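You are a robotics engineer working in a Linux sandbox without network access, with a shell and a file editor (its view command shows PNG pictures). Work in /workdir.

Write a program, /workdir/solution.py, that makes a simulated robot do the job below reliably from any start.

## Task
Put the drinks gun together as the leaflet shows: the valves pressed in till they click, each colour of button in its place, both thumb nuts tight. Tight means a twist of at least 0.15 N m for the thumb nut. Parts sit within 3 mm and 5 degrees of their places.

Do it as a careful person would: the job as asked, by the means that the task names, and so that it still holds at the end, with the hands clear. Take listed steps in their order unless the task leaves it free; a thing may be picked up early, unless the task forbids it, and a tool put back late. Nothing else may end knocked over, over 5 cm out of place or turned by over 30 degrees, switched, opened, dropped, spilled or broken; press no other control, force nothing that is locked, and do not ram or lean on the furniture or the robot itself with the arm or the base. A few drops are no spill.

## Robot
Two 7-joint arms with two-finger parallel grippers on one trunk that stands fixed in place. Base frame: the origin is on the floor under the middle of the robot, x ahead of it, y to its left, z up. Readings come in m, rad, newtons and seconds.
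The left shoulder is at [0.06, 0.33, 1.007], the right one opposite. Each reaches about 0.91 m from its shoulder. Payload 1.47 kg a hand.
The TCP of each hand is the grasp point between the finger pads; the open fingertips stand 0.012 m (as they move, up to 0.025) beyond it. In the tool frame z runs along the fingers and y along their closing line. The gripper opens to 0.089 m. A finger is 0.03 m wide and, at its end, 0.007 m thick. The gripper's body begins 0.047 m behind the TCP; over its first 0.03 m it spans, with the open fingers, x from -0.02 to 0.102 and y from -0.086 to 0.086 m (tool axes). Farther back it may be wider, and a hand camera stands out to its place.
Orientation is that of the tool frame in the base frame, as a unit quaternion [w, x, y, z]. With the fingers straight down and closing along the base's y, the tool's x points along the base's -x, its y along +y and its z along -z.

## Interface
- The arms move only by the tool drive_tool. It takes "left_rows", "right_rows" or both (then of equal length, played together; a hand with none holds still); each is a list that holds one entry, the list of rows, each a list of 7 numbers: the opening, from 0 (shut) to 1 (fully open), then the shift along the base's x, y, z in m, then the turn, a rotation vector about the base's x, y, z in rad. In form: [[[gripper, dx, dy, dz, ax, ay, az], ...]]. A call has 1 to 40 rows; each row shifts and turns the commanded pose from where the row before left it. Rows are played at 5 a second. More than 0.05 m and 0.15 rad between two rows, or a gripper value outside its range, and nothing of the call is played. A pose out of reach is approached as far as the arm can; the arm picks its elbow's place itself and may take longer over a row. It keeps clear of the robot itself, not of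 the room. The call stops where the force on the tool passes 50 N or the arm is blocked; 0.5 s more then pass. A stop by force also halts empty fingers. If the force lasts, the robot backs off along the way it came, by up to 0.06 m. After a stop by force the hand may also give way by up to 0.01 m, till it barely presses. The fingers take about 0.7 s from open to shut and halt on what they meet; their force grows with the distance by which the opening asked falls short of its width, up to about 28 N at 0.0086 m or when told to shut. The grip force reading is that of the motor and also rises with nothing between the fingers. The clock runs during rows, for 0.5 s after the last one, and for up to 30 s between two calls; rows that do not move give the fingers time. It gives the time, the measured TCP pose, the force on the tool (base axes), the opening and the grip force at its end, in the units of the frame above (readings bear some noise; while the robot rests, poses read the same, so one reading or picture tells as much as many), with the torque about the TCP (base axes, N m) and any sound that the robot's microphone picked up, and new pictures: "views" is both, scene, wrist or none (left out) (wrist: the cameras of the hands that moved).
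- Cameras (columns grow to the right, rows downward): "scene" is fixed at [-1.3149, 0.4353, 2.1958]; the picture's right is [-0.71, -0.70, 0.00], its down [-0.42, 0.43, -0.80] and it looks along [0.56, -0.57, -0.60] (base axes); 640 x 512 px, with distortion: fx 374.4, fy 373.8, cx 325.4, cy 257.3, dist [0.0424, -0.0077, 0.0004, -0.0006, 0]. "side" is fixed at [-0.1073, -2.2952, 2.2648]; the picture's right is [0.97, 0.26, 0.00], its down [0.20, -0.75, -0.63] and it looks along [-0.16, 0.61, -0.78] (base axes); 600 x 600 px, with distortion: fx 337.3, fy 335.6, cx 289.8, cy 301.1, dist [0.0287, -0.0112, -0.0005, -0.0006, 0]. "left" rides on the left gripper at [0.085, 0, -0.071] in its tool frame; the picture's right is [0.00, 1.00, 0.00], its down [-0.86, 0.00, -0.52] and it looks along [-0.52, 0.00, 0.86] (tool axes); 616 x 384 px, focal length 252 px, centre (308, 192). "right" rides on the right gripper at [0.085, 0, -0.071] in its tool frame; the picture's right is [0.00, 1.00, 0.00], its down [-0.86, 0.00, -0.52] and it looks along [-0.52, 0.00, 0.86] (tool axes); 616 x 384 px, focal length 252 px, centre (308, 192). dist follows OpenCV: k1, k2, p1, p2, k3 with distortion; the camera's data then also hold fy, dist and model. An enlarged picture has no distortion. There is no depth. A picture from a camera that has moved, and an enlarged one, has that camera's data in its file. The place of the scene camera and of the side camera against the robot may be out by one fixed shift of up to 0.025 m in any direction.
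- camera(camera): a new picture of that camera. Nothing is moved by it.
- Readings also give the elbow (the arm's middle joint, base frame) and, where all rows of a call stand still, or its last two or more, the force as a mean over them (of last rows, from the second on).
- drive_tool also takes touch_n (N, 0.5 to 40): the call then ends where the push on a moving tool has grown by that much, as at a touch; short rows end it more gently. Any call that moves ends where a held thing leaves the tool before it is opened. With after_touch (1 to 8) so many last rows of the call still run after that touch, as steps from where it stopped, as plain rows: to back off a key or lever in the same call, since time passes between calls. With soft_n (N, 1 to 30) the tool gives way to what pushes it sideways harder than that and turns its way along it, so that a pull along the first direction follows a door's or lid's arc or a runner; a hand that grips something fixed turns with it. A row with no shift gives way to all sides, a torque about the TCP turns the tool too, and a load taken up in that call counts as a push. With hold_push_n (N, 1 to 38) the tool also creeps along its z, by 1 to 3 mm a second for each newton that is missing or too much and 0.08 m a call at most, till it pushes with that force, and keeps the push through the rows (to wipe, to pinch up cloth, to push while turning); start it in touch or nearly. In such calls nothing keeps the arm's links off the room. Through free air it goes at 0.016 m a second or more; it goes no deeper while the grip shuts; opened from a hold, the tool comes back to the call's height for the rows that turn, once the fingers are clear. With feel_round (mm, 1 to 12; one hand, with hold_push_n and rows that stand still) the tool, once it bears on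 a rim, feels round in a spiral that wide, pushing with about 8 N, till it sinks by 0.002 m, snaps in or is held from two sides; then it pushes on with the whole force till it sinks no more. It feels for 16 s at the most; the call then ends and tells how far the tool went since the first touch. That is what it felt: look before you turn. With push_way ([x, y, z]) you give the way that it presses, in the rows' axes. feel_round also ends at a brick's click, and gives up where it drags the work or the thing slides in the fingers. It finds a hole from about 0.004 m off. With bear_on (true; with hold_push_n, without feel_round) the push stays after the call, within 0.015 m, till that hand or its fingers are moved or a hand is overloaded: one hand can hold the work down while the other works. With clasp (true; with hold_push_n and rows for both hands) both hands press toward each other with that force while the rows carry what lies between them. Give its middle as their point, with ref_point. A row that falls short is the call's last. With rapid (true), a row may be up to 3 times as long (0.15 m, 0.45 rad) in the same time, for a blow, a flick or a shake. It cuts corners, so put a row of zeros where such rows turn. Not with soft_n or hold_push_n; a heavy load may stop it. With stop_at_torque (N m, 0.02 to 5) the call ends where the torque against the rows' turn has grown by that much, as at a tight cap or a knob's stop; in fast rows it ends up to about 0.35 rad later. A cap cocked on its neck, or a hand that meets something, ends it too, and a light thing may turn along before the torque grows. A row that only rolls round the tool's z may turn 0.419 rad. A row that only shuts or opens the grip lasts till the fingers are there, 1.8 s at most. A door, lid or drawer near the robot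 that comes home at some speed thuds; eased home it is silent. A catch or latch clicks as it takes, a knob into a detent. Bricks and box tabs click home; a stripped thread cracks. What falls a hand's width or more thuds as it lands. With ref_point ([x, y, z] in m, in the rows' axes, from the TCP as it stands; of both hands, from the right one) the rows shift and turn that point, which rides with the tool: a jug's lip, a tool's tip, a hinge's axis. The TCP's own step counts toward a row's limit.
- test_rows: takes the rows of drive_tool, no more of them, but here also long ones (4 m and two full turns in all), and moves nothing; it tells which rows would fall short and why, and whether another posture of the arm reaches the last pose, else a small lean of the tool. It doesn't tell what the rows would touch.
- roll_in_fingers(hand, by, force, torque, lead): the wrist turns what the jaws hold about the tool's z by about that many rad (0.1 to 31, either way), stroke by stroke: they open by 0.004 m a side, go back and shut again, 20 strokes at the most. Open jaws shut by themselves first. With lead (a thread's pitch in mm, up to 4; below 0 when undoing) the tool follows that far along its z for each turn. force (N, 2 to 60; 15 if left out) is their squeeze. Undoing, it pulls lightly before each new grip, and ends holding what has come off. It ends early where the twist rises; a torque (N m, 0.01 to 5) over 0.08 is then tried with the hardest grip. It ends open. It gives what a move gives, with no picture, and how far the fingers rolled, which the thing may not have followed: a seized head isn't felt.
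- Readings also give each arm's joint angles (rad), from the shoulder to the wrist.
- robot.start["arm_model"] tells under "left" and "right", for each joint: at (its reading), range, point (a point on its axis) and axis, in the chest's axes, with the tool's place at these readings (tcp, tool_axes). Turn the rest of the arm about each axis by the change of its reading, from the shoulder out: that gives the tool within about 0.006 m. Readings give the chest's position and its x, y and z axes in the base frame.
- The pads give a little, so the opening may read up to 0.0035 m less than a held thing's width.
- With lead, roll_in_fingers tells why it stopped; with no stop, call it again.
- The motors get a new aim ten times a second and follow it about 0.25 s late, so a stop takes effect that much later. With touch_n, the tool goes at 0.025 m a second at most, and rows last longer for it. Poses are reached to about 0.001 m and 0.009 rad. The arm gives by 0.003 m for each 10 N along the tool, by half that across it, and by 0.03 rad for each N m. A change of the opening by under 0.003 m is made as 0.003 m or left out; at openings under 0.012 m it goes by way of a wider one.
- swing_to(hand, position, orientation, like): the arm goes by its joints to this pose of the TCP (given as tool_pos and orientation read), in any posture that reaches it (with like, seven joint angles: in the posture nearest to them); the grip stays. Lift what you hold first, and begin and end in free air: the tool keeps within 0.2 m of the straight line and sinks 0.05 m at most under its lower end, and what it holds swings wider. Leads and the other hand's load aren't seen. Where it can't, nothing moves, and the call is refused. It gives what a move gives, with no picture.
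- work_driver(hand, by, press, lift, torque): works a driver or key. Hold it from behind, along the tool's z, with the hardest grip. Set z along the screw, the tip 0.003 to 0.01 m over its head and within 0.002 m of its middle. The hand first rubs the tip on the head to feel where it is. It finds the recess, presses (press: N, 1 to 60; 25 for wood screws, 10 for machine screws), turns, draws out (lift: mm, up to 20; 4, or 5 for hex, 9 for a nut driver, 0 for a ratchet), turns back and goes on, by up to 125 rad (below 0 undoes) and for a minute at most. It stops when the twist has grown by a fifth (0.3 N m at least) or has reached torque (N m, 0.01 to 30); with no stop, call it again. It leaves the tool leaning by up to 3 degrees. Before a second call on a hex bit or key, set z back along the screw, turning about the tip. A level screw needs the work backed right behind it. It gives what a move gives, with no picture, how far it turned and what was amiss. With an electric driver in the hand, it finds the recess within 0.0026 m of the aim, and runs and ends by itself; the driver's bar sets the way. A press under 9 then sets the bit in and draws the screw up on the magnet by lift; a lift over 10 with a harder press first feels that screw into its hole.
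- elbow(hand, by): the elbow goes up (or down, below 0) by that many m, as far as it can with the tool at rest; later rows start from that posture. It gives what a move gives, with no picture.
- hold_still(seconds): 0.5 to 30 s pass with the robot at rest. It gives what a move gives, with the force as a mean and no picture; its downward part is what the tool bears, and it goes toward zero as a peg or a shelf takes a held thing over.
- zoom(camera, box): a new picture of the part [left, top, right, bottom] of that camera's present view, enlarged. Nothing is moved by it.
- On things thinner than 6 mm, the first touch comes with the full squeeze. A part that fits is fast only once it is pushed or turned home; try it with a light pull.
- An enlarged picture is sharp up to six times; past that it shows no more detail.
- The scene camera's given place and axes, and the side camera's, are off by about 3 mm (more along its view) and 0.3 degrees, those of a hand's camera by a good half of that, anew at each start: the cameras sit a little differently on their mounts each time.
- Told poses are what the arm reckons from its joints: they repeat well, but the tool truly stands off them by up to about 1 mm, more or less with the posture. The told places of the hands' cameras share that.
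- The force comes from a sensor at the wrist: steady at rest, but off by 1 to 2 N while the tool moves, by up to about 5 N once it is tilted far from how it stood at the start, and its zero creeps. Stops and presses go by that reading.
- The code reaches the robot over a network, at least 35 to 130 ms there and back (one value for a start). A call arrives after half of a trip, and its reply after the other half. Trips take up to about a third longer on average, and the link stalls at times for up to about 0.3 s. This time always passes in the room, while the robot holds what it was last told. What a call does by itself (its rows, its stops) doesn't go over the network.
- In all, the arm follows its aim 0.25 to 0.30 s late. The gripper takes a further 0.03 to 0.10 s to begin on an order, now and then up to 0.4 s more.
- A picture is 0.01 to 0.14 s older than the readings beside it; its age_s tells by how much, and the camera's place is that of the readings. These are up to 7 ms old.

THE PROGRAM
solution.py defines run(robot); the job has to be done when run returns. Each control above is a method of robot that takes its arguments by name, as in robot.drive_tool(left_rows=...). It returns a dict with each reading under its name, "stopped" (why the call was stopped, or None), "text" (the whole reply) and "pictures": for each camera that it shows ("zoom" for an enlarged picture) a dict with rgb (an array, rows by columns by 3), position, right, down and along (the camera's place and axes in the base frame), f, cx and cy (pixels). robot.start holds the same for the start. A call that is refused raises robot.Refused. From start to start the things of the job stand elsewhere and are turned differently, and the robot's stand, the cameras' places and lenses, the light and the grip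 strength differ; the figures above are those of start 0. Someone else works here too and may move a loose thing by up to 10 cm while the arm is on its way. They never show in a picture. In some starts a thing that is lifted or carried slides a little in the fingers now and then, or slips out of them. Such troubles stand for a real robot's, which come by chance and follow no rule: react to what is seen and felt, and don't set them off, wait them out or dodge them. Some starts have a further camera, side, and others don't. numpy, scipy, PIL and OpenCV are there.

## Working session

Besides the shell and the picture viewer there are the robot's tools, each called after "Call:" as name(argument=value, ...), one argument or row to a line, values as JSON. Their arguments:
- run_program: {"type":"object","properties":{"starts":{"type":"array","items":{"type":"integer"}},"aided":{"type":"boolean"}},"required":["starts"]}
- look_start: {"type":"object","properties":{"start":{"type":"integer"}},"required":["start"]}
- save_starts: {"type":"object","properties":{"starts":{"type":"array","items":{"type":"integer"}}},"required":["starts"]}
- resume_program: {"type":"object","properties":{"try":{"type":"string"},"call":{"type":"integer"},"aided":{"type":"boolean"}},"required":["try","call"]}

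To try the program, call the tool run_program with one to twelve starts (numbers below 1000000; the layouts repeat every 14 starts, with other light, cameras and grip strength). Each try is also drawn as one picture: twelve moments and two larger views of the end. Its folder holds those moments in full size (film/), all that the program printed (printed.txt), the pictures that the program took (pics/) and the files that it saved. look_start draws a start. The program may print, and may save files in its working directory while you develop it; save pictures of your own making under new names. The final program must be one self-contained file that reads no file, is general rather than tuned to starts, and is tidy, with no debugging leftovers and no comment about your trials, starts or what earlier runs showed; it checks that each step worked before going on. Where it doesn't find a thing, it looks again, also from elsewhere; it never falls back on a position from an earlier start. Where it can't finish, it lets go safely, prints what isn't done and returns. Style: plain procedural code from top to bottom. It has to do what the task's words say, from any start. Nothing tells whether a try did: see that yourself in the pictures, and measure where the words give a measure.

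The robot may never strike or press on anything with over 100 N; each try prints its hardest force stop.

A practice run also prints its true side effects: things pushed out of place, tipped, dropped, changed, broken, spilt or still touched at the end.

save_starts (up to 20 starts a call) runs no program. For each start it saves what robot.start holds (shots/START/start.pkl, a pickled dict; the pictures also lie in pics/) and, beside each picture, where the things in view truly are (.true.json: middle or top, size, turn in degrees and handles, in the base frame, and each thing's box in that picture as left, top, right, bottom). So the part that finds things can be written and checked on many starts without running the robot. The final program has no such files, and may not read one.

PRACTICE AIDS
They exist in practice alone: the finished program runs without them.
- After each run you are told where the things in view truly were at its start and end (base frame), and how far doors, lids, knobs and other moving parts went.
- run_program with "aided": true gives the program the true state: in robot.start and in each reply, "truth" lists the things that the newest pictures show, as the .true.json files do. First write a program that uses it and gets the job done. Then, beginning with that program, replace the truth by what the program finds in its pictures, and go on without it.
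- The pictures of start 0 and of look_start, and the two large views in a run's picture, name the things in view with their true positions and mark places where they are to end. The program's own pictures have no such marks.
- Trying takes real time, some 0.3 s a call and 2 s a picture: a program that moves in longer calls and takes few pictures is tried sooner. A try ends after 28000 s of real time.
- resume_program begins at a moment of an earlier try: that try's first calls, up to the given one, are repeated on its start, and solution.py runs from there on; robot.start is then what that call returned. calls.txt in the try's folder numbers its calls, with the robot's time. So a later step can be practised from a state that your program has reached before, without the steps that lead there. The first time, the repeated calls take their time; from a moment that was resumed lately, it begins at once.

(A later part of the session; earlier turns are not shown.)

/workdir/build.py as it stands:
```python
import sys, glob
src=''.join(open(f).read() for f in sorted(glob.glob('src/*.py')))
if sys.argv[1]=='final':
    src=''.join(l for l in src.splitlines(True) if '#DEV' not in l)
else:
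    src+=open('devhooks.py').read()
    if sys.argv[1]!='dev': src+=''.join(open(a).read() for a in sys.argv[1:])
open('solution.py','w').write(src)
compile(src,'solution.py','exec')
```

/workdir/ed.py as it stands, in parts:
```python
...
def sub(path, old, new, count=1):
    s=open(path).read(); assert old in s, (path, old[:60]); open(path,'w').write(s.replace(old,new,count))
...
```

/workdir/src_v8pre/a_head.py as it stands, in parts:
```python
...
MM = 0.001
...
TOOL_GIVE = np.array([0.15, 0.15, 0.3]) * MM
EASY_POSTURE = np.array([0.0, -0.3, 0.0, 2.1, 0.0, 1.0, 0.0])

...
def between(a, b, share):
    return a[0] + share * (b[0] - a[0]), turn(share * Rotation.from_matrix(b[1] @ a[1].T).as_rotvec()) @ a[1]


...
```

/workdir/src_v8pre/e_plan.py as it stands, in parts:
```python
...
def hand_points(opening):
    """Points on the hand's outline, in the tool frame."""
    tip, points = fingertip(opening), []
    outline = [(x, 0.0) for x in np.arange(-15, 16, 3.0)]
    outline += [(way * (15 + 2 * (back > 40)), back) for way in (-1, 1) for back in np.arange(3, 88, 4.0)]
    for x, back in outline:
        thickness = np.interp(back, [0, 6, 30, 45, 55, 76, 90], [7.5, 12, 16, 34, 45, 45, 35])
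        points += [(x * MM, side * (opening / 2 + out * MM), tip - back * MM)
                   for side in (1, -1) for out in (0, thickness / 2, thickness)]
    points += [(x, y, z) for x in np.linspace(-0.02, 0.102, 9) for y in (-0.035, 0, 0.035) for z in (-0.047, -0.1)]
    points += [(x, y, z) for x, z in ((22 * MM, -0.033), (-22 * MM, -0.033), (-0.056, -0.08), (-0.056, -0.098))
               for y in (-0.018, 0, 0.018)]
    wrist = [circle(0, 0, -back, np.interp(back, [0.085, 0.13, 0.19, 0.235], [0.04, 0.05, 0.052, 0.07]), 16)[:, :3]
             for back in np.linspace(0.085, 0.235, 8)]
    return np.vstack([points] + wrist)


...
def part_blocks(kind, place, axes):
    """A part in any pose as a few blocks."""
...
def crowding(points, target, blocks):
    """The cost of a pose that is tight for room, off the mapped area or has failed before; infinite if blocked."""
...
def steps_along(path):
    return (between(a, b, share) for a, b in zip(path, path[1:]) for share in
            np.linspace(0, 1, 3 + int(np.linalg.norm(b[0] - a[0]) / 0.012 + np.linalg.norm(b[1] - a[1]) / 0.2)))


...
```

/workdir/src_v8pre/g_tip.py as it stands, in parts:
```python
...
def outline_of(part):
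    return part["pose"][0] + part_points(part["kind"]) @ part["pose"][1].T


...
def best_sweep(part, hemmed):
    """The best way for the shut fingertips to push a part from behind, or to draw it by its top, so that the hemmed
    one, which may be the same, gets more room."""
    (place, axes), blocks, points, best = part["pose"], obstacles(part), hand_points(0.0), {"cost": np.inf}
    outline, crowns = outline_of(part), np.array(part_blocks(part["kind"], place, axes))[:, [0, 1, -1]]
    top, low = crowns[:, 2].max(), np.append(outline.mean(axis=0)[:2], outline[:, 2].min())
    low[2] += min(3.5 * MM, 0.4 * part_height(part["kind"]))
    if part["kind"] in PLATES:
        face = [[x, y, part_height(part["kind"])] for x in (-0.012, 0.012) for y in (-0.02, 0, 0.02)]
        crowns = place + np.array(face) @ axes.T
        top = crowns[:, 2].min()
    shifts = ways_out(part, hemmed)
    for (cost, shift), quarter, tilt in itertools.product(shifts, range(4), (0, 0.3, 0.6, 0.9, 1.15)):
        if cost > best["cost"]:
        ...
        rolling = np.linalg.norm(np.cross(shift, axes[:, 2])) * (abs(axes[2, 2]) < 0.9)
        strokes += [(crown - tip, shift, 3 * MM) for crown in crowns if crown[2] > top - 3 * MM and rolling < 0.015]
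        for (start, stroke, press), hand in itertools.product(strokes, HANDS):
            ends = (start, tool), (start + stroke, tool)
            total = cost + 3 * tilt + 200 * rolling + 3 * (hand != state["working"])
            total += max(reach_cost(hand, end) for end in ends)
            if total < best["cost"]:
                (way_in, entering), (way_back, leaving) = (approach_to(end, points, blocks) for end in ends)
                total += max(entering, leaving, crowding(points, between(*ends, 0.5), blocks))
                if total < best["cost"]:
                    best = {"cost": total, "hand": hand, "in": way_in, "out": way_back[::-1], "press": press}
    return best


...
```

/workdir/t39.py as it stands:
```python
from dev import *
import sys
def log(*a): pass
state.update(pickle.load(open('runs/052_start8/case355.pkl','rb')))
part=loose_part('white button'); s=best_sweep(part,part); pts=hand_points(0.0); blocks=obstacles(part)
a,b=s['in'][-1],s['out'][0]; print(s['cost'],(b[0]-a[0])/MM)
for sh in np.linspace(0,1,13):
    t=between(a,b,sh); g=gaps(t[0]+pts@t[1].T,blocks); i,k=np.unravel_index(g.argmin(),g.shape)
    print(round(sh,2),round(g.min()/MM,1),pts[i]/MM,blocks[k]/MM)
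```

```bash
cd /workdir && cat > e53.py <<'EOF'
from ed import *
sub('src/e_plan.py','''    points += [(x, y, z) for x, z in ((22 * MM, -0.033), (-22 * MM, -0.033), (-0.056, -0.08), (-0.056, -0.098))
               for y in (-0.018, 0, 0.018)]
''','''    profile = np.array([(22, -33), (-22, -33), (-22, -63), (-44, -80), (-56, -80), (-56, -89), (-56, -98)]) * MM
    points += [(x, y, z) for x, z in profile for y in np.linspace(-0.018, 0.018, 5)]
''')
sub('src/g_tip.py','''    outline, crowns = outline_of(part), np.array(part_blocks(part["kind"], place, axes))[:, [0, 1, -1]]
''','''    points = np.vstack([points, points[points[:, 2] < -0.03] + SWEEP_MARGIN])
    outline, crowns = outline_of(part), np.array(part_blocks(part["kind"], place, axes))[:, [0, 1, -1]]
''')
sub('src/g_tip.py','''                total += max(entering, leaving, crowding(points, between(*ends, 0.5), blocks))
                if total < best["cost"]:
                    best = {"cost": total, "hand": hand, "in": way_in, "out": way_back[::-1], "press": press}
''','''                along = steps_along(ends) if total + max(entering, leaving) < best["cost"] else ()
                total += max(entering, leaving, *[crowding(points, step, blocks) for step in along])
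                if total < best["cost"]:
                    best = {"cost": total, "hand": hand, "in": way_in, "out": way_back[::-1], "press": press}
''')
sub('src/a_head.py','''EASY_POSTURE =''','''SWEEP_MARGIN = np.array([-5.0, 0, 2]) * MM  # how far the hand's body may dip while its fingertips push a thing along
EASY_POSTURE =''')
EOF
python3 e53.py && cat dev.py | head -20 && python3 build.py dev && time python3 t39.py; cat x26.py
```

```text
import glob, pickle, numpy as np, cv2
from mont import mont
for f in sorted(glob.glob('/workdir/src/*.py')): exec(compile(open(f).read(),f,'exec'),globals())
def draw(pic,model,col=(0,255,0),im=None,s=1):
    if im is None:
        im=np.clip(pic['rgb']*(220/np.percentile(pic['rgb'],99.5)),0,255).astype(np.uint8)[:,:,::-1].copy()
        if s!=1: im=cv2.resize(im,None,fx=s,fy=s,interpolation=cv2.INTER_CUBIC)
    for u,v in project(pic,model[:,:3]):
        cv2.circle(im,(int(((u+.5)*s-.5)*16),int(((v+.5)*s-.5)*16)),10,col,-1,cv2.LINE_AA,4)
    return im
state['told_mount']={'left':np.array([84.25,0.43,-70.88])*MM,'right':np.array([86.57,1.16,-70.34])*MM}
state['mount']=dict(state['told_mount']); state['sag']={'left':0.0,'right':0.0}; state['mishaps']=[]; state['wariness']=1
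def prep(raw,h,opening=0.0887):
    p=prepared(raw,h); p['opening']=opening; return p
def calib(d,h):
    state['mount'][h]=state['told_mount'][h]
    p=prep(d[h+'_fingers'],h)
    sh,_,v=fit_edges([(p,moved(finger_model(),p["tcp"],p["tool"]))],p['tcp'],[slide(a,0.006) for a in p['tool'].T],step=0.8*MM)
    state['mount'][h]=state['told_mount'][h]-p['tool'].T@sh
    return v


# harness: lay round parts between the stand and the plates
_WHERE = ['far']
_rng = np.random.default_rng()
import builtins
def print(*a, **k):
    if k.get('file'): builtins.print(*a, **k)
def _rel(p): return np.round((p - state['gun'][0]) @ state['gun'][1] / MM)
def _drop(part):
    kind = part['kind']; best = None
    for hand in HANDS:
        for a in np.radians(np.arange(-60, 61, 15)):
            style = (0.0, 0, 0, 0); ang = bearing(hand, part['pose'][0]) + a - yaw_of(part['pose'][1])
            pick = pick_pose(part, ang, style)
            c = pose_cost(hand, pick, hand_points(GRIPS[kind]['take']), obstacles(part)) + _rng.random()
            if best is None or c < best[0]: best = c, dict(hand=hand, pick=pick, pick_turn=ang, style=style, yaw=yaw_of(state['gun'][1]))
    if not np.isfinite(best[0]): return False
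    plan = best[1]; hand = plan['hand']; use(hand)
    if hand not in state['calibrated']: inspect_gun(hand, plan['yaw'])
    take(part, plan)
    offset, turned = state['held']['in_hand']; pts = np.vstack([hand_points(state['held']['width'] + 5 * MM), load_points()])
    s = 1 if hand == 'left' else -1
    for _ in range(6000):
        x, y = _rng.uniform(-45, 45), s * _rng.uniform(48, 70)
        spot = on_gun(np.array([x, y, -73.5 + _rng.uniform(22, 40)]) * MM)
        yaw = yaw_of(state['gun'][1]) - s * _rng.uniform(0.0, 1.7)
        axes = leaning(yaw, _rng.uniform(0.9, 1.2)); target = spot - axes @ middle_of(kind, offset, turned), axes
        if reach_cost(hand, target) > 4 or room(pts, target, surroundings()) < -4 * MM: continue
        path, cost = approach_to(target, pts, obstacles())
        if cost < 12: break
    else:
        raise Trouble('no drop pose')
    travel(hand, path[0]); go(hand, *path[1:], pace=8 * MM, touch_n=6)
    w = state['held']['width']; state['held'] = None
    set_jaws(hand, w + 5 * MM); go(hand, *path[::-1], pace=8 * MM)
    log('DROP', part['name'], _rel(spot)); return True
def run(robot):
    steps = [("valve", [bore]) for bore in BORES] + [("retainer", [np.zeros(3)])]
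    steps += [(f"{colour} button", [bore]) for colour, bore in zip(LEAFLET_COLOURS, BORES)]
    steps += [("face plate", [np.zeros(3)]), ("nut", STUDS), ("nut", STUDS)]
    begin(robot)
    state["wanted"] = [name for name, _ in steps]
    find_gun(); state["gun"] = raised(state["gun"], feel_handle(state["working"])); survey_kit(); checkpoint("b0")
    names = list(_rng.permutation(['nut', 'valve', 'valve'] + [c + ' button' for c in _rng.permutation(LEAFLET_COLOURS)[:2]]))
    for name in map(str, names):
        _WHERE[0] = 'far' if _rng.random() < (0.7 if 'button' in name else 0.35) else 'side'
        parts = [p for p in state['loose'] if p['name'] == name and 'sure' not in p and not p.get('used')]
        if not parts: continue
        try:
            if not _drop(parts[0]): continue
        except Trouble as t:
            log('SKIP', t); back_off(); take_stock(); continue
        kind, first, fails = kind_of(name), None, 0
        for attempt in range(5):
            try:
                if attempt: back_off()
                take_stock(); snapshot()
                part = loose_part(name)
                if first is None: first = _rel(middle_of(kind, *part['pose'])), np.round(part['pose'][1][:, 2] @ state['gun'][1], 1)
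                n0 = _N[0]; _pk.dump({k: v for k, v in state.items() if k not in ('robot', 'first_views')}, open(f'case{n0}.pkl', 'wb'))
                plan = fetch(part, [(STUDS[1] if kind == 'nut' else BORES[4]) + SEAT_HEIGHTS[kind] * UP])
                held = state['held']; spot = set_down(plan['hand'], clear_spot(plan['hand'], plan['tilt']))
                state['loose'].append(dict(kind=kind, name=name, used=True, pose=(np.append(spot[:2], table_height()), np.eye(3))))
                builtins.print('OK', name, *first, attempt); log('RECOVERED', name); break
            except Trouble as t:
                log('TROUBLE', name, t); fails += 'no hand' in str(t) or 'nowhere' in str(t)
                if fails > 0: attempt = 4
                if attempt == 4:
                    builtins.print('FAILED', name, first, t, _N[0]); log('FAILED', name); back_off()
                    for p in state['loose']:
                        if p['name'] == name and 'sure' in p: del p['sure']; p['used'] = True
                    if missing(name): state['wanted'].remove(name)
                    break
    stand_clear()Traceback (most recent call last):
  File "/workdir/t39.py", line 6, in <module>
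    a,b=s['in'][-1],s['out'][0]; print(s['cost'],(b[0]-a[0])/MM)
        ~^^^^^^
KeyError: 'in'

real	0m13.358s
user	0m9.564s
sys	0m3.991s
```

```bash
cd /workdir && cat t36.py; (time timeout 560 python3 t36.py 1 60 > o36a.txt 2>&1 &) ; time timeout 560 python3 t36.py 2 60 > o36b.txt 2>&1; tail -8 o36a.txt o36b.txt
```

```text
# offline: sample rolled-to-rest strays, see whether a chain of sweeps leads to a grip
from dev import *
import sys, time
def log(*a): pass
seed=int(sys.argv[1]); N=int(sys.argv[2])
def load(run,name):
    n,d=pickle.load(open(f'/workdir/runs/{run}/cp_{name}.pkl','rb')); state.update(d)
def rel(p): return np.round((p-state['gun'][0])@state['gun'][1]/MM)
def make(i):
    rng=np.random.default_rng(i)
    while True:
        s=rng.choice([88,89,90,91,92,93,95,96,97,98,99]); b=rng.choice([0,1,2,3,4,5,7,8,9,10,11,12,14,15])
        load(f'050_start{s}',f'b{b}'); state['mishaps']=[]
        name=state['wanted'][0]; kind=kind_of(name)
        src=loose_part(name); state['loose']=[p for p in state['loose'] if p is not src]
        blocks=obstacles()
        for _ in range(200):
            p=src['pose'][0]+rng.random()*(state['gun'][0]-src['pose'][0])+rng.normal(0,0.025,3)
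            yaw=rng.uniform(0,2*np.pi); way=heading(yaw+np.pi/2)
            tilt={'valve':np.pi/2,'button':np.pi/2+0.09,'nut':np.pi/2-0.38}[kind]
            def posed(p,yaw):
                axes=tipped(yaw,tilt); place=p-middle_of(kind,0,axes); pts=place+part_points(kind)@axes.T
                place=place+UP*(table_height()-pts[:,2].min()); return place,axes
            def gap(p,yaw):
                place,axes=posed(p,yaw); g=gaps(place+part_points(kind)@axes.T,blocks[1:]).min(axis=0); return g.min(),g.argmin()+1
            if gap(p,yaw)[0]<0: continue
            hit=None
            for _ in range(int(rng.exponential(40))):
                g,k=gap(p+MM*way,yaw)
                if g<0: hit=k;break
                p=p+MM*way
            if hit is not None and rng.random()<0.6 and blocks[hit][3]>0.003:
                y2=yaw+wrap(blocks[hit][2]-yaw,np.pi/2); q=p-10*MM*way; w2=heading(y2+np.pi/2)
                if gap(q,y2)[0]>0:
                    for _ in range(30):
                        if gap(q+MM*w2,y2)[0]<0: break
                        q=q+MM*w2
                    p,yaw=q,y2
            x,y,_=rel(p)
            if x<-260 or x>80 or abs(y)>255: continue
            part=dict(kind=kind,name=name,pose=posed(p,yaw),sure=True,support=.5); state['loose'].append(part)
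            return s,b,part
if __name__=='__main__':
  ids=range(seed,seed+N) if len(sys.argv)<4 else [int(a) for a in sys.argv[3:]]
  for i in ids:
    s,b,part=make(i); t=time.time(); chain=[]; start=rel(middle_of(part['kind'],*part['pose'])); ax=np.round(part['pose'][1][:,2]@state['gun'][1],1)
    res='LOOP'
    for _ in range(6):
        grips=best_grips(part); least=min([np.inf]+[g['cost'] for g in grips])
        sweep=best_sweep(part,part) if least>22 else None
        if sweep and sweep['cost']<least:
            sh=sweep['out'][0][0]-sweep['in'][-1][0]
            if not sweep['press']: sh=sh-3*MM*unit(sh)
            chain.append(f"{'draw' if sweep['press'] else 'push'}{np.round(sh[:2]@state['gun'][1][:2,:2]/MM)}")
            part['pose']=(part['pose'][0]+sh,part['pose'][1])
        elif grips: res=f"OK {least:.0f}"; break
        else:
            outline, others = outline_of(part), [other for other in state["loose"] if other is not part]
            nearest = max(others, key=lambda other: nearness(outline, part_blocks(other["kind"], *other["pose"])), default=part)
            sweep = best_sweep(nearest, part)
            if not np.isfinite(sweep['cost']): res='DEAD'; break
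            sh=sweep['out'][0][0]-sweep['in'][-1][0]; nearest['pose']=(nearest['pose'][0]+sh,nearest['pose'][1])
            chain.append(f"ROOM {nearest['name']} {sweep['press']} {np.round(sh[:2]@state['gun'][1][:2,:2]/MM)}")
    print(i,s,b,part['kind'],start[:2],ax[:2],*chain,res,f'{time.time()-t:.0f}s',flush=True)
real	9m20.009s
user	7m54.301s
sys	1m21.916s

real	9m20.011s
user	7m54.926s
sys	1m20.719s
tail: option used in invalid context -- 8
```

```bash
cd /workdir && cat o36a.txt | cut -c1-170 | tail -n 60; ls o36*
```

```text
1 93 8 button [-115.  -92.] [-1.   0.3] OK 12 4s
2 98 3 valve [-93. 127.] [-0.9 -0.4] OK 12 2s
3 97 1 valve [-173.   58.] [0. 1.] OK 14 4s
4 96 15 nut [  0. 115.] [-0.6  0.7] OK 5 3s
5 96 12 button [-66. -73.] [-0.9 -0.3] OK 6 2s
6 92 8 button [-211.  -77.] [-0.5  0.9] OK 12 2s
7 99 9 button [-214.  -34.] [-0.3  0.9] OK 16 7s
8 96 4 valve [-84. 122.] [0. 1.] OK 20 8s
9 92 14 nut [-44. -83.] [ 0.8 -0.5] draw[-12.   3.] draw[-12.   3.] OK 5 25s
10 97 15 nut [ -16. -144.] [0.9 0.1] OK 1 2s
11 89 1 valve [-66.  61.] [ 0.9 -0.4] OK 27 21s
12 95 3 valve [-129.   53.] [-1.   0.3] OK 20 10s
13 98 14 nut [-81.  88.] [ 0.9 -0.1] OK 3 3s
14 89 12 button [-72. -83.] [-0.2  1. ] OK 16 5s
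15 99 10 button [-131. -125.] [0.9 0.5] OK 20 9s
16 93 8 button [-96. -48.] [1.  0.1] OK 26 36s
17 97 12 button [-197. -120.] [-0.1  1. ] OK 12 2s
18 98 5 valve [-55.  66.] [-0.4  0.9] OK 18 10s
19 95 5 valve [-37.  72.] [ 0.9 -0.4] draw[-12.  -3.] draw[-12.   0.] OK 18 52s
20 98 3 valve [-44.  98.] [0.9 0.4] draw[ -0. -12.] draw[ -3. -12.] draw[ -6. -10.] OK 25 85s
21 91 11 button [-106.  -50.] [0.3 0.9] OK 14 3s
22 97 5 valve [-53.  69.] [ 0.1 -1. ] draw[-12.  -0.] draw[-3. 12.] draw[-12.  -0.] OK 13 70s
23 88 10 button [-64. -79.] [ 0.6 -0.8] OK 7 2s
24 92 4 valve [-80.  51.] [-0.9 -0.4] OK 22 13s
25 93 2 valve [43. 57.] [-0.2 -1. ] push[19.  5.] push[12.  3.] draw[9. 8.] OK 32 14s
26 98 7 button [-45.  60.] [-0.2  1. ] OK 22 22s
27 88 10 button [-132.  -96.] [ 0.2 -1. ] OK 7 2s
28 96 12 button [ -1. -59.] [ 0. -1.] OK 20 2s
29 99 0 valve [-121.  121.] [ 0.2 -1. ] draw[-8. 29.] OK 21 34s
30 89 3 valve [-106.  118.] [ 1.  -0.2] OK 15 6s
31 95 14 nut [ -13. -215.] [0.9 0.2] OK 3 1s
32 98 2 valve [-89.  71.] [ 1.  -0.2] draw[-19.  -5.] OK 20 30s
33 98 7 button [-155.  -87.] [ 0.1 -1. ] OK 8 2s
34 88 0 valve [-89.  79.] [-0.2 -1. ] OK 18 3s
35 89 4 valve [-53.  82.] [0.5 0.8] draw[ -3. -12.] draw[-10.  -6.] OK 30 38s
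36 92 2 valve [-76.  75.] [-0.5  0.9] OK 17 4s
37 89 10 button [-146. -126.] [-1. -0.] OK 5 1s
38 90 7 button [-143.  -48.] [1. 0.] OK 20 7s
o36a.txt
o36b.txt
```

```bash
cd /workdir && rm -rf src_v8pre && cp -r src src_v8 && awk 'length>120 && !/#DEV/' src/*.py; python3 build.py final && cp solution.py final_v3.py && wc -l solution.py && grep -n "DEV\|log(\|trace(\|keep(\|snapshot\|checkpoint\|open(\|pickle" solution.py; python3 -m pyflakes solution.py 2>&1 | head; python3 -c "import solution"; sed -n 138,330p solution.py
```

```text
2080 solution.py
459:    now, old = (np.log(cv2.GaussianBlur(greyed(each), (0, 0), 1.0) + 0.15) for each in (pic, before))
python3.13: No module named pyflakes
    x = np.cos(tilt) * heading(yaw) + np.sin(tilt) * UP
    return turn(roll * heading(yaw)) @ np.column_stack([x, np.cross(z, x), z])


# ---------------------------------------------------------------- pictures

def prepared(raw, hand):
    """A hand camera's picture with the tool's pose and the camera's corrected place."""
    axes = np.array([raw["right"], raw["down"], raw["along"]], float)
    tool = Rotation.from_matrix(axes.T @ CAMERA_AXES).as_matrix()
    tcp = np.array(raw["position"]) - tool @ state["told_mount"][hand] - state["sag"][hand] * UP
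    return {"rgb": np.asarray(raw["rgb"], np.float32), "axes": axes, "f": raw["f"],
            "centre": np.array([raw["cx"], raw["cy"]]) - 0.5, "tool": tool, "tcp": tcp,
            "eye": tcp + tool @ state["mount"][hand]}


def project(pic, points):
    seen = (points - pic["eye"]) @ pic["axes"].T
    return pic["centre"] + pic["f"] * seen[..., :2] / np.maximum(seen[..., 2:], 1e-3)


def on_level(pic, pixels, z):
    """The points at height z that are seen at some pixels."""
    rays = (np.asarray(pixels) - pic["centre"]) / pic["f"] @ pic["axes"][:2] + pic["axes"][2]
    return pic["eye"] + rays * (z - pic["eye"][2]) / np.minimum(rays[..., 2:], -1e-3)


def sample(image, pixels):
    """Image values at an array of pixel places; zero outside the image."""
    flat = pixels.reshape(-1, 2).astype(np.float32)
    padded = np.resize(flat, (len(flat) // 1024 + 1, 1024, 2))
    values = cv2.remap(image, padded, None, cv2.INTER_LINEAR)
    values = values.reshape((-1,) + image.shape[2:])[:len(flat)]
    return values.reshape(pixels.shape[:-1] + image.shape[2:])


def edge_tensor(rgb, blur):
    """Products of the relative colour gradients, in units of a just clear edge."""
    smooth = cv2.GaussianBlur(rgb, (0, 0), blur)
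    window = 2 * int(3 * blur) + 3
    level = cv2.dilate(smooth.mean(axis=2), np.ones((window, window), np.uint8))
    level = cv2.blur(level, (window, window))[..., None] + np.float32(10)
    gx = cv2.Sobel(smooth, cv2.CV_32F, 1, 0, ksize=1) / level
    gy = cv2.Sobel(smooth, cv2.CV_32F, 0, 1, ksize=1) / level
    tensor = np.dstack([(gx * gx).sum(2), (gx * gy).sum(2), (gy * gy).sum(2)])
    energy = tensor[..., 0] + tensor[..., 2]
    grain = np.sqrt(np.percentile(energy[energy > 0], 35)) if energy.any() else 0.0
    return tensor / np.float32(2.0 * grain + 0.05 / blur) ** 2


def edge_support(pic, points, tangents, blur):
    """How strongly the picture shows an edge at each model point, from 0 to 1."""
    if ("edges", blur) not in pic:
        pic["edges", blur] = edge_tensor(pic["rgb"], blur)
    pixels = project(pic, points)
    t = project(pic, points + 1e-4 * tangents) - pixels
    t /= np.linalg.norm(t, axis=-1, keepdims=True) + 1e-12
    j = sample(pic["edges", blur], pixels)
    across = j[..., 0] * t[..., 1] ** 2 - 2 * j[..., 1] * t[..., 0] * t[..., 1] + j[..., 2] * t[..., 0] ** 2
    along = j[..., 0] + j[..., 2] - across
    strength = np.sqrt(np.maximum(across - 3 * along, 0.0))
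    return strength / (strength + 1.0)


def line(a, b, count):
    a, b = np.array(a, float), np.array(b, float)
    return np.hstack([np.linspace(a, b, count), np.tile(unit(b - a), (count, 1))])


def circle(x, y, z, radius, count=36):
    a = np.arange(count) * 2 * np.pi / count
    zero = np.zeros(count)
    return np.column_stack([x + radius * np.cos(a), y + radius * np.sin(a), z + zero,
                            -np.sin(a), np.cos(a), zero])


def moved(model, place, axes):
    return np.hstack([model[:, :3] @ axes.T + place, model[:, 3:] @ axes.T])


def fit_edges(views, pivot, freedoms, step=0.5 * MM, polished=4):
    """Move an edge model (rows of point and tangent) till it lies on the edges of some pictures.

    views: (picture, model as seen there) each. freedoms: (shift direction, turn axis, range) each.
    Gives the shift, the turn about pivot and the edges' mean support.
    """
    shifts, spins, limits = (np.array(column, float) for column in zip(*freedoms))
    speeds = [np.cross(shifts[:, None] + np.cross(spins[:, None], model[:, :3] - pivot),
                       unit(model[:, :3] - pic["eye"])) for pic, model in views]
    steps = step / np.linalg.norm(np.hstack(speeds), axis=2).max(axis=1).clip(1e-3)

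    def scores(trials, blur, most):
        rotations = Rotation.from_rotvec(trials @ spins).as_matrix().transpose(0, 2, 1)
        support = []
        for pic, model in views:
            pixel = (pivot - pic["eye"]) @ pic["axes"][2] / pic["f"]
            points = (model[:, :3] - pivot) @ rotations + (pivot + trials @ shifts)[:, None]
            smoothing = np.clip(round(blur / pixel, 1), 1, most)
            support.append(edge_support(pic, points, model[:, 3:] @ rotations, smoothing))
        return np.hstack(support).mean(axis=1)

    grid = np.array(list(itertools.product(*[np.linspace(-r, r, 2 * int(np.ceil(r / s)) + 1)
                                             for r, s in zip(limits, steps)])))
    values = np.concatenate([scores(part, 0.6 * step, 5) for part in np.array_split(grid, 1 + len(grid) // 1000)])
    around = np.array(list(itertools.product((-1.0, 0.0, 1.0), repeat=len(freedoms)))) * steps
    tried, results = [], []
    for start in grid[np.argsort(-values)[:200]]:
        if len(tried) < polished and all(np.abs((start - other) / steps).max() >= 1.5 for other in tried):
            tried.append(start)
            for scale in (0.6, 0.4, 0.3, 0.2, 0.15, 0.1, 0.07, 0.05, 0.03):
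                trials = np.clip(start + scale * around, -limits - steps, limits + steps)
                local = scores(trials, 0.12 * MM, 2)
                start = trials[np.argmax(local)]
            results.append((local.max(), start))
    support, best = max(results, key=lambda result: result[0], default=(values.max(), grid[np.argmax(values)]))
    return best @ shifts, turn(best @ spins), float(support)


def slide(direction, limit):
    return direction, np.zeros(3), limit


def spin(axis, limit):
    return np.zeros(3), axis, limit


# ---------------------------------------------------------------- edge models

def rectangle(half, z, count=24):
    corners = [(half[0] * a, half[1] * b, z) for a, b in ((1, 1), (1, -1), (-1, -1), (-1, 1))]
    return np.vstack([line(a, b, count)[1:-1] for a, b in zip(corners, corners[1:] + corners[:1])])


def finger_model():
    """The edges of the fully open fingers in the tool frame."""
    edges = []
    for side in (1, -1):
        y, back = side * FULL_OPENING / 2, side * (FULL_OPENING / 2 + 7.5 * MM)
        edges += [line([-0.011, y, 0.011], [0.011, y, 0.011], 30),
                  line([-0.01435, y, 0.008], [-0.01435, y, -0.02], 30),
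                  line([0.01435, y, 0.008], [0.01435, y, -0.02], 20),
                  line([0.015, back, 0.006], [0.015, back, -0.018], 20)]
    return np.vstack(edges)


def work_model():
    """The edges of the gun, as far as it is built, that show from above."""
    built = [kind for kind, _ in state["built"]]
    plates = [kind for kind in built if kind in PLATES]
    if plates:
        edges = [rectangle(PLATE_HALF, SEAT_HEIGHTS[plates[-1]] + part_height(plates[-1]), 12)]
        edges += [circle(x, y, STUD_HEIGHT - 0.3 * MM, 2.8 * MM, 40) for x, y, _ in STUDS if "nut" not in built]
    else:
        edges = [rectangle(PLATE_HALF + 0.5 * MM, 0.0)]
    for index, (x, y, _) in enumerate(BORES):
        kind = "button" if index < built.count("button") else "valve" if index < built.count("valve") else None
        if kind:
            radius, _, top = STACKS[kind][-1] + [0, 0, SEAT_HEIGHTS[kind]]
            edges += [circle(x, y, top, radius - MM, 24), circle(x, y, top - MM, radius, 24)]
        else:
            edges += [circle(x, y, 0.0, 8.2 * MM, 24), circle(x, y, -MM, 7.2 * MM, 24)]
    return np.vstack(edges)


def plate_model(name):
    """The top edges of a plate, from the middle of its underside."""
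    top, radius = PLATES[name]["thickness"], PLATES[name]["hole"]
    return np.vstack([circle(x, y, top, radius, 24) for x, y, _ in BORES]
                     + [circle(x, y, top, 3.8 * MM, 14) for x, y, _ in STUDS] + [rectangle(PLATE_HALF, top)])


def sight_lines(points, eye, length, step):
    return points[:, None] + unit(eye - points)[:, None] * np.arange(0.7 * MM, length, step)[:, None]


def round_model(kind, eye, place, axes):
    """The edges of a round part that can be seen from eye."""
    stack = STACKS[kind]
    eye = (eye - place) @ axes
    edges = [circle(0, 0, z, radius) for radius, z in [*RINGS[kind], (stack[-1, 0] - MM, stack[-1, 2])]]
    for radius, bottom, top in stack:
        rim = top - MM if top - bottom > 3 * MM else top
        edges += [circle(0, 0, rim, radius, 48), circle(0, 0, bottom, radius)]
        off_axis = np.hypot(eye[0], eye[1])
        count = int((rim - bottom) * off_axis / np.linalg.norm(eye) / (0.7 * MM))
        if count > 1 and off_axis > radius:
            for side in (1, -1):
                foot = radius * heading(np.arctan2(eye[1], eye[0]) + side * np.arccos(radius / off_axis))
                edges.append(line(foot + bottom * UP, foot + rim * UP, count))
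    edges = np.vstack(edges)
    sight = sight_lines(edges[:, :3], eye, 0.035, 0.7 * MM)
    hidden = np.zeros(len(edges), bool)
    for radius, bottom, top in stack:
```

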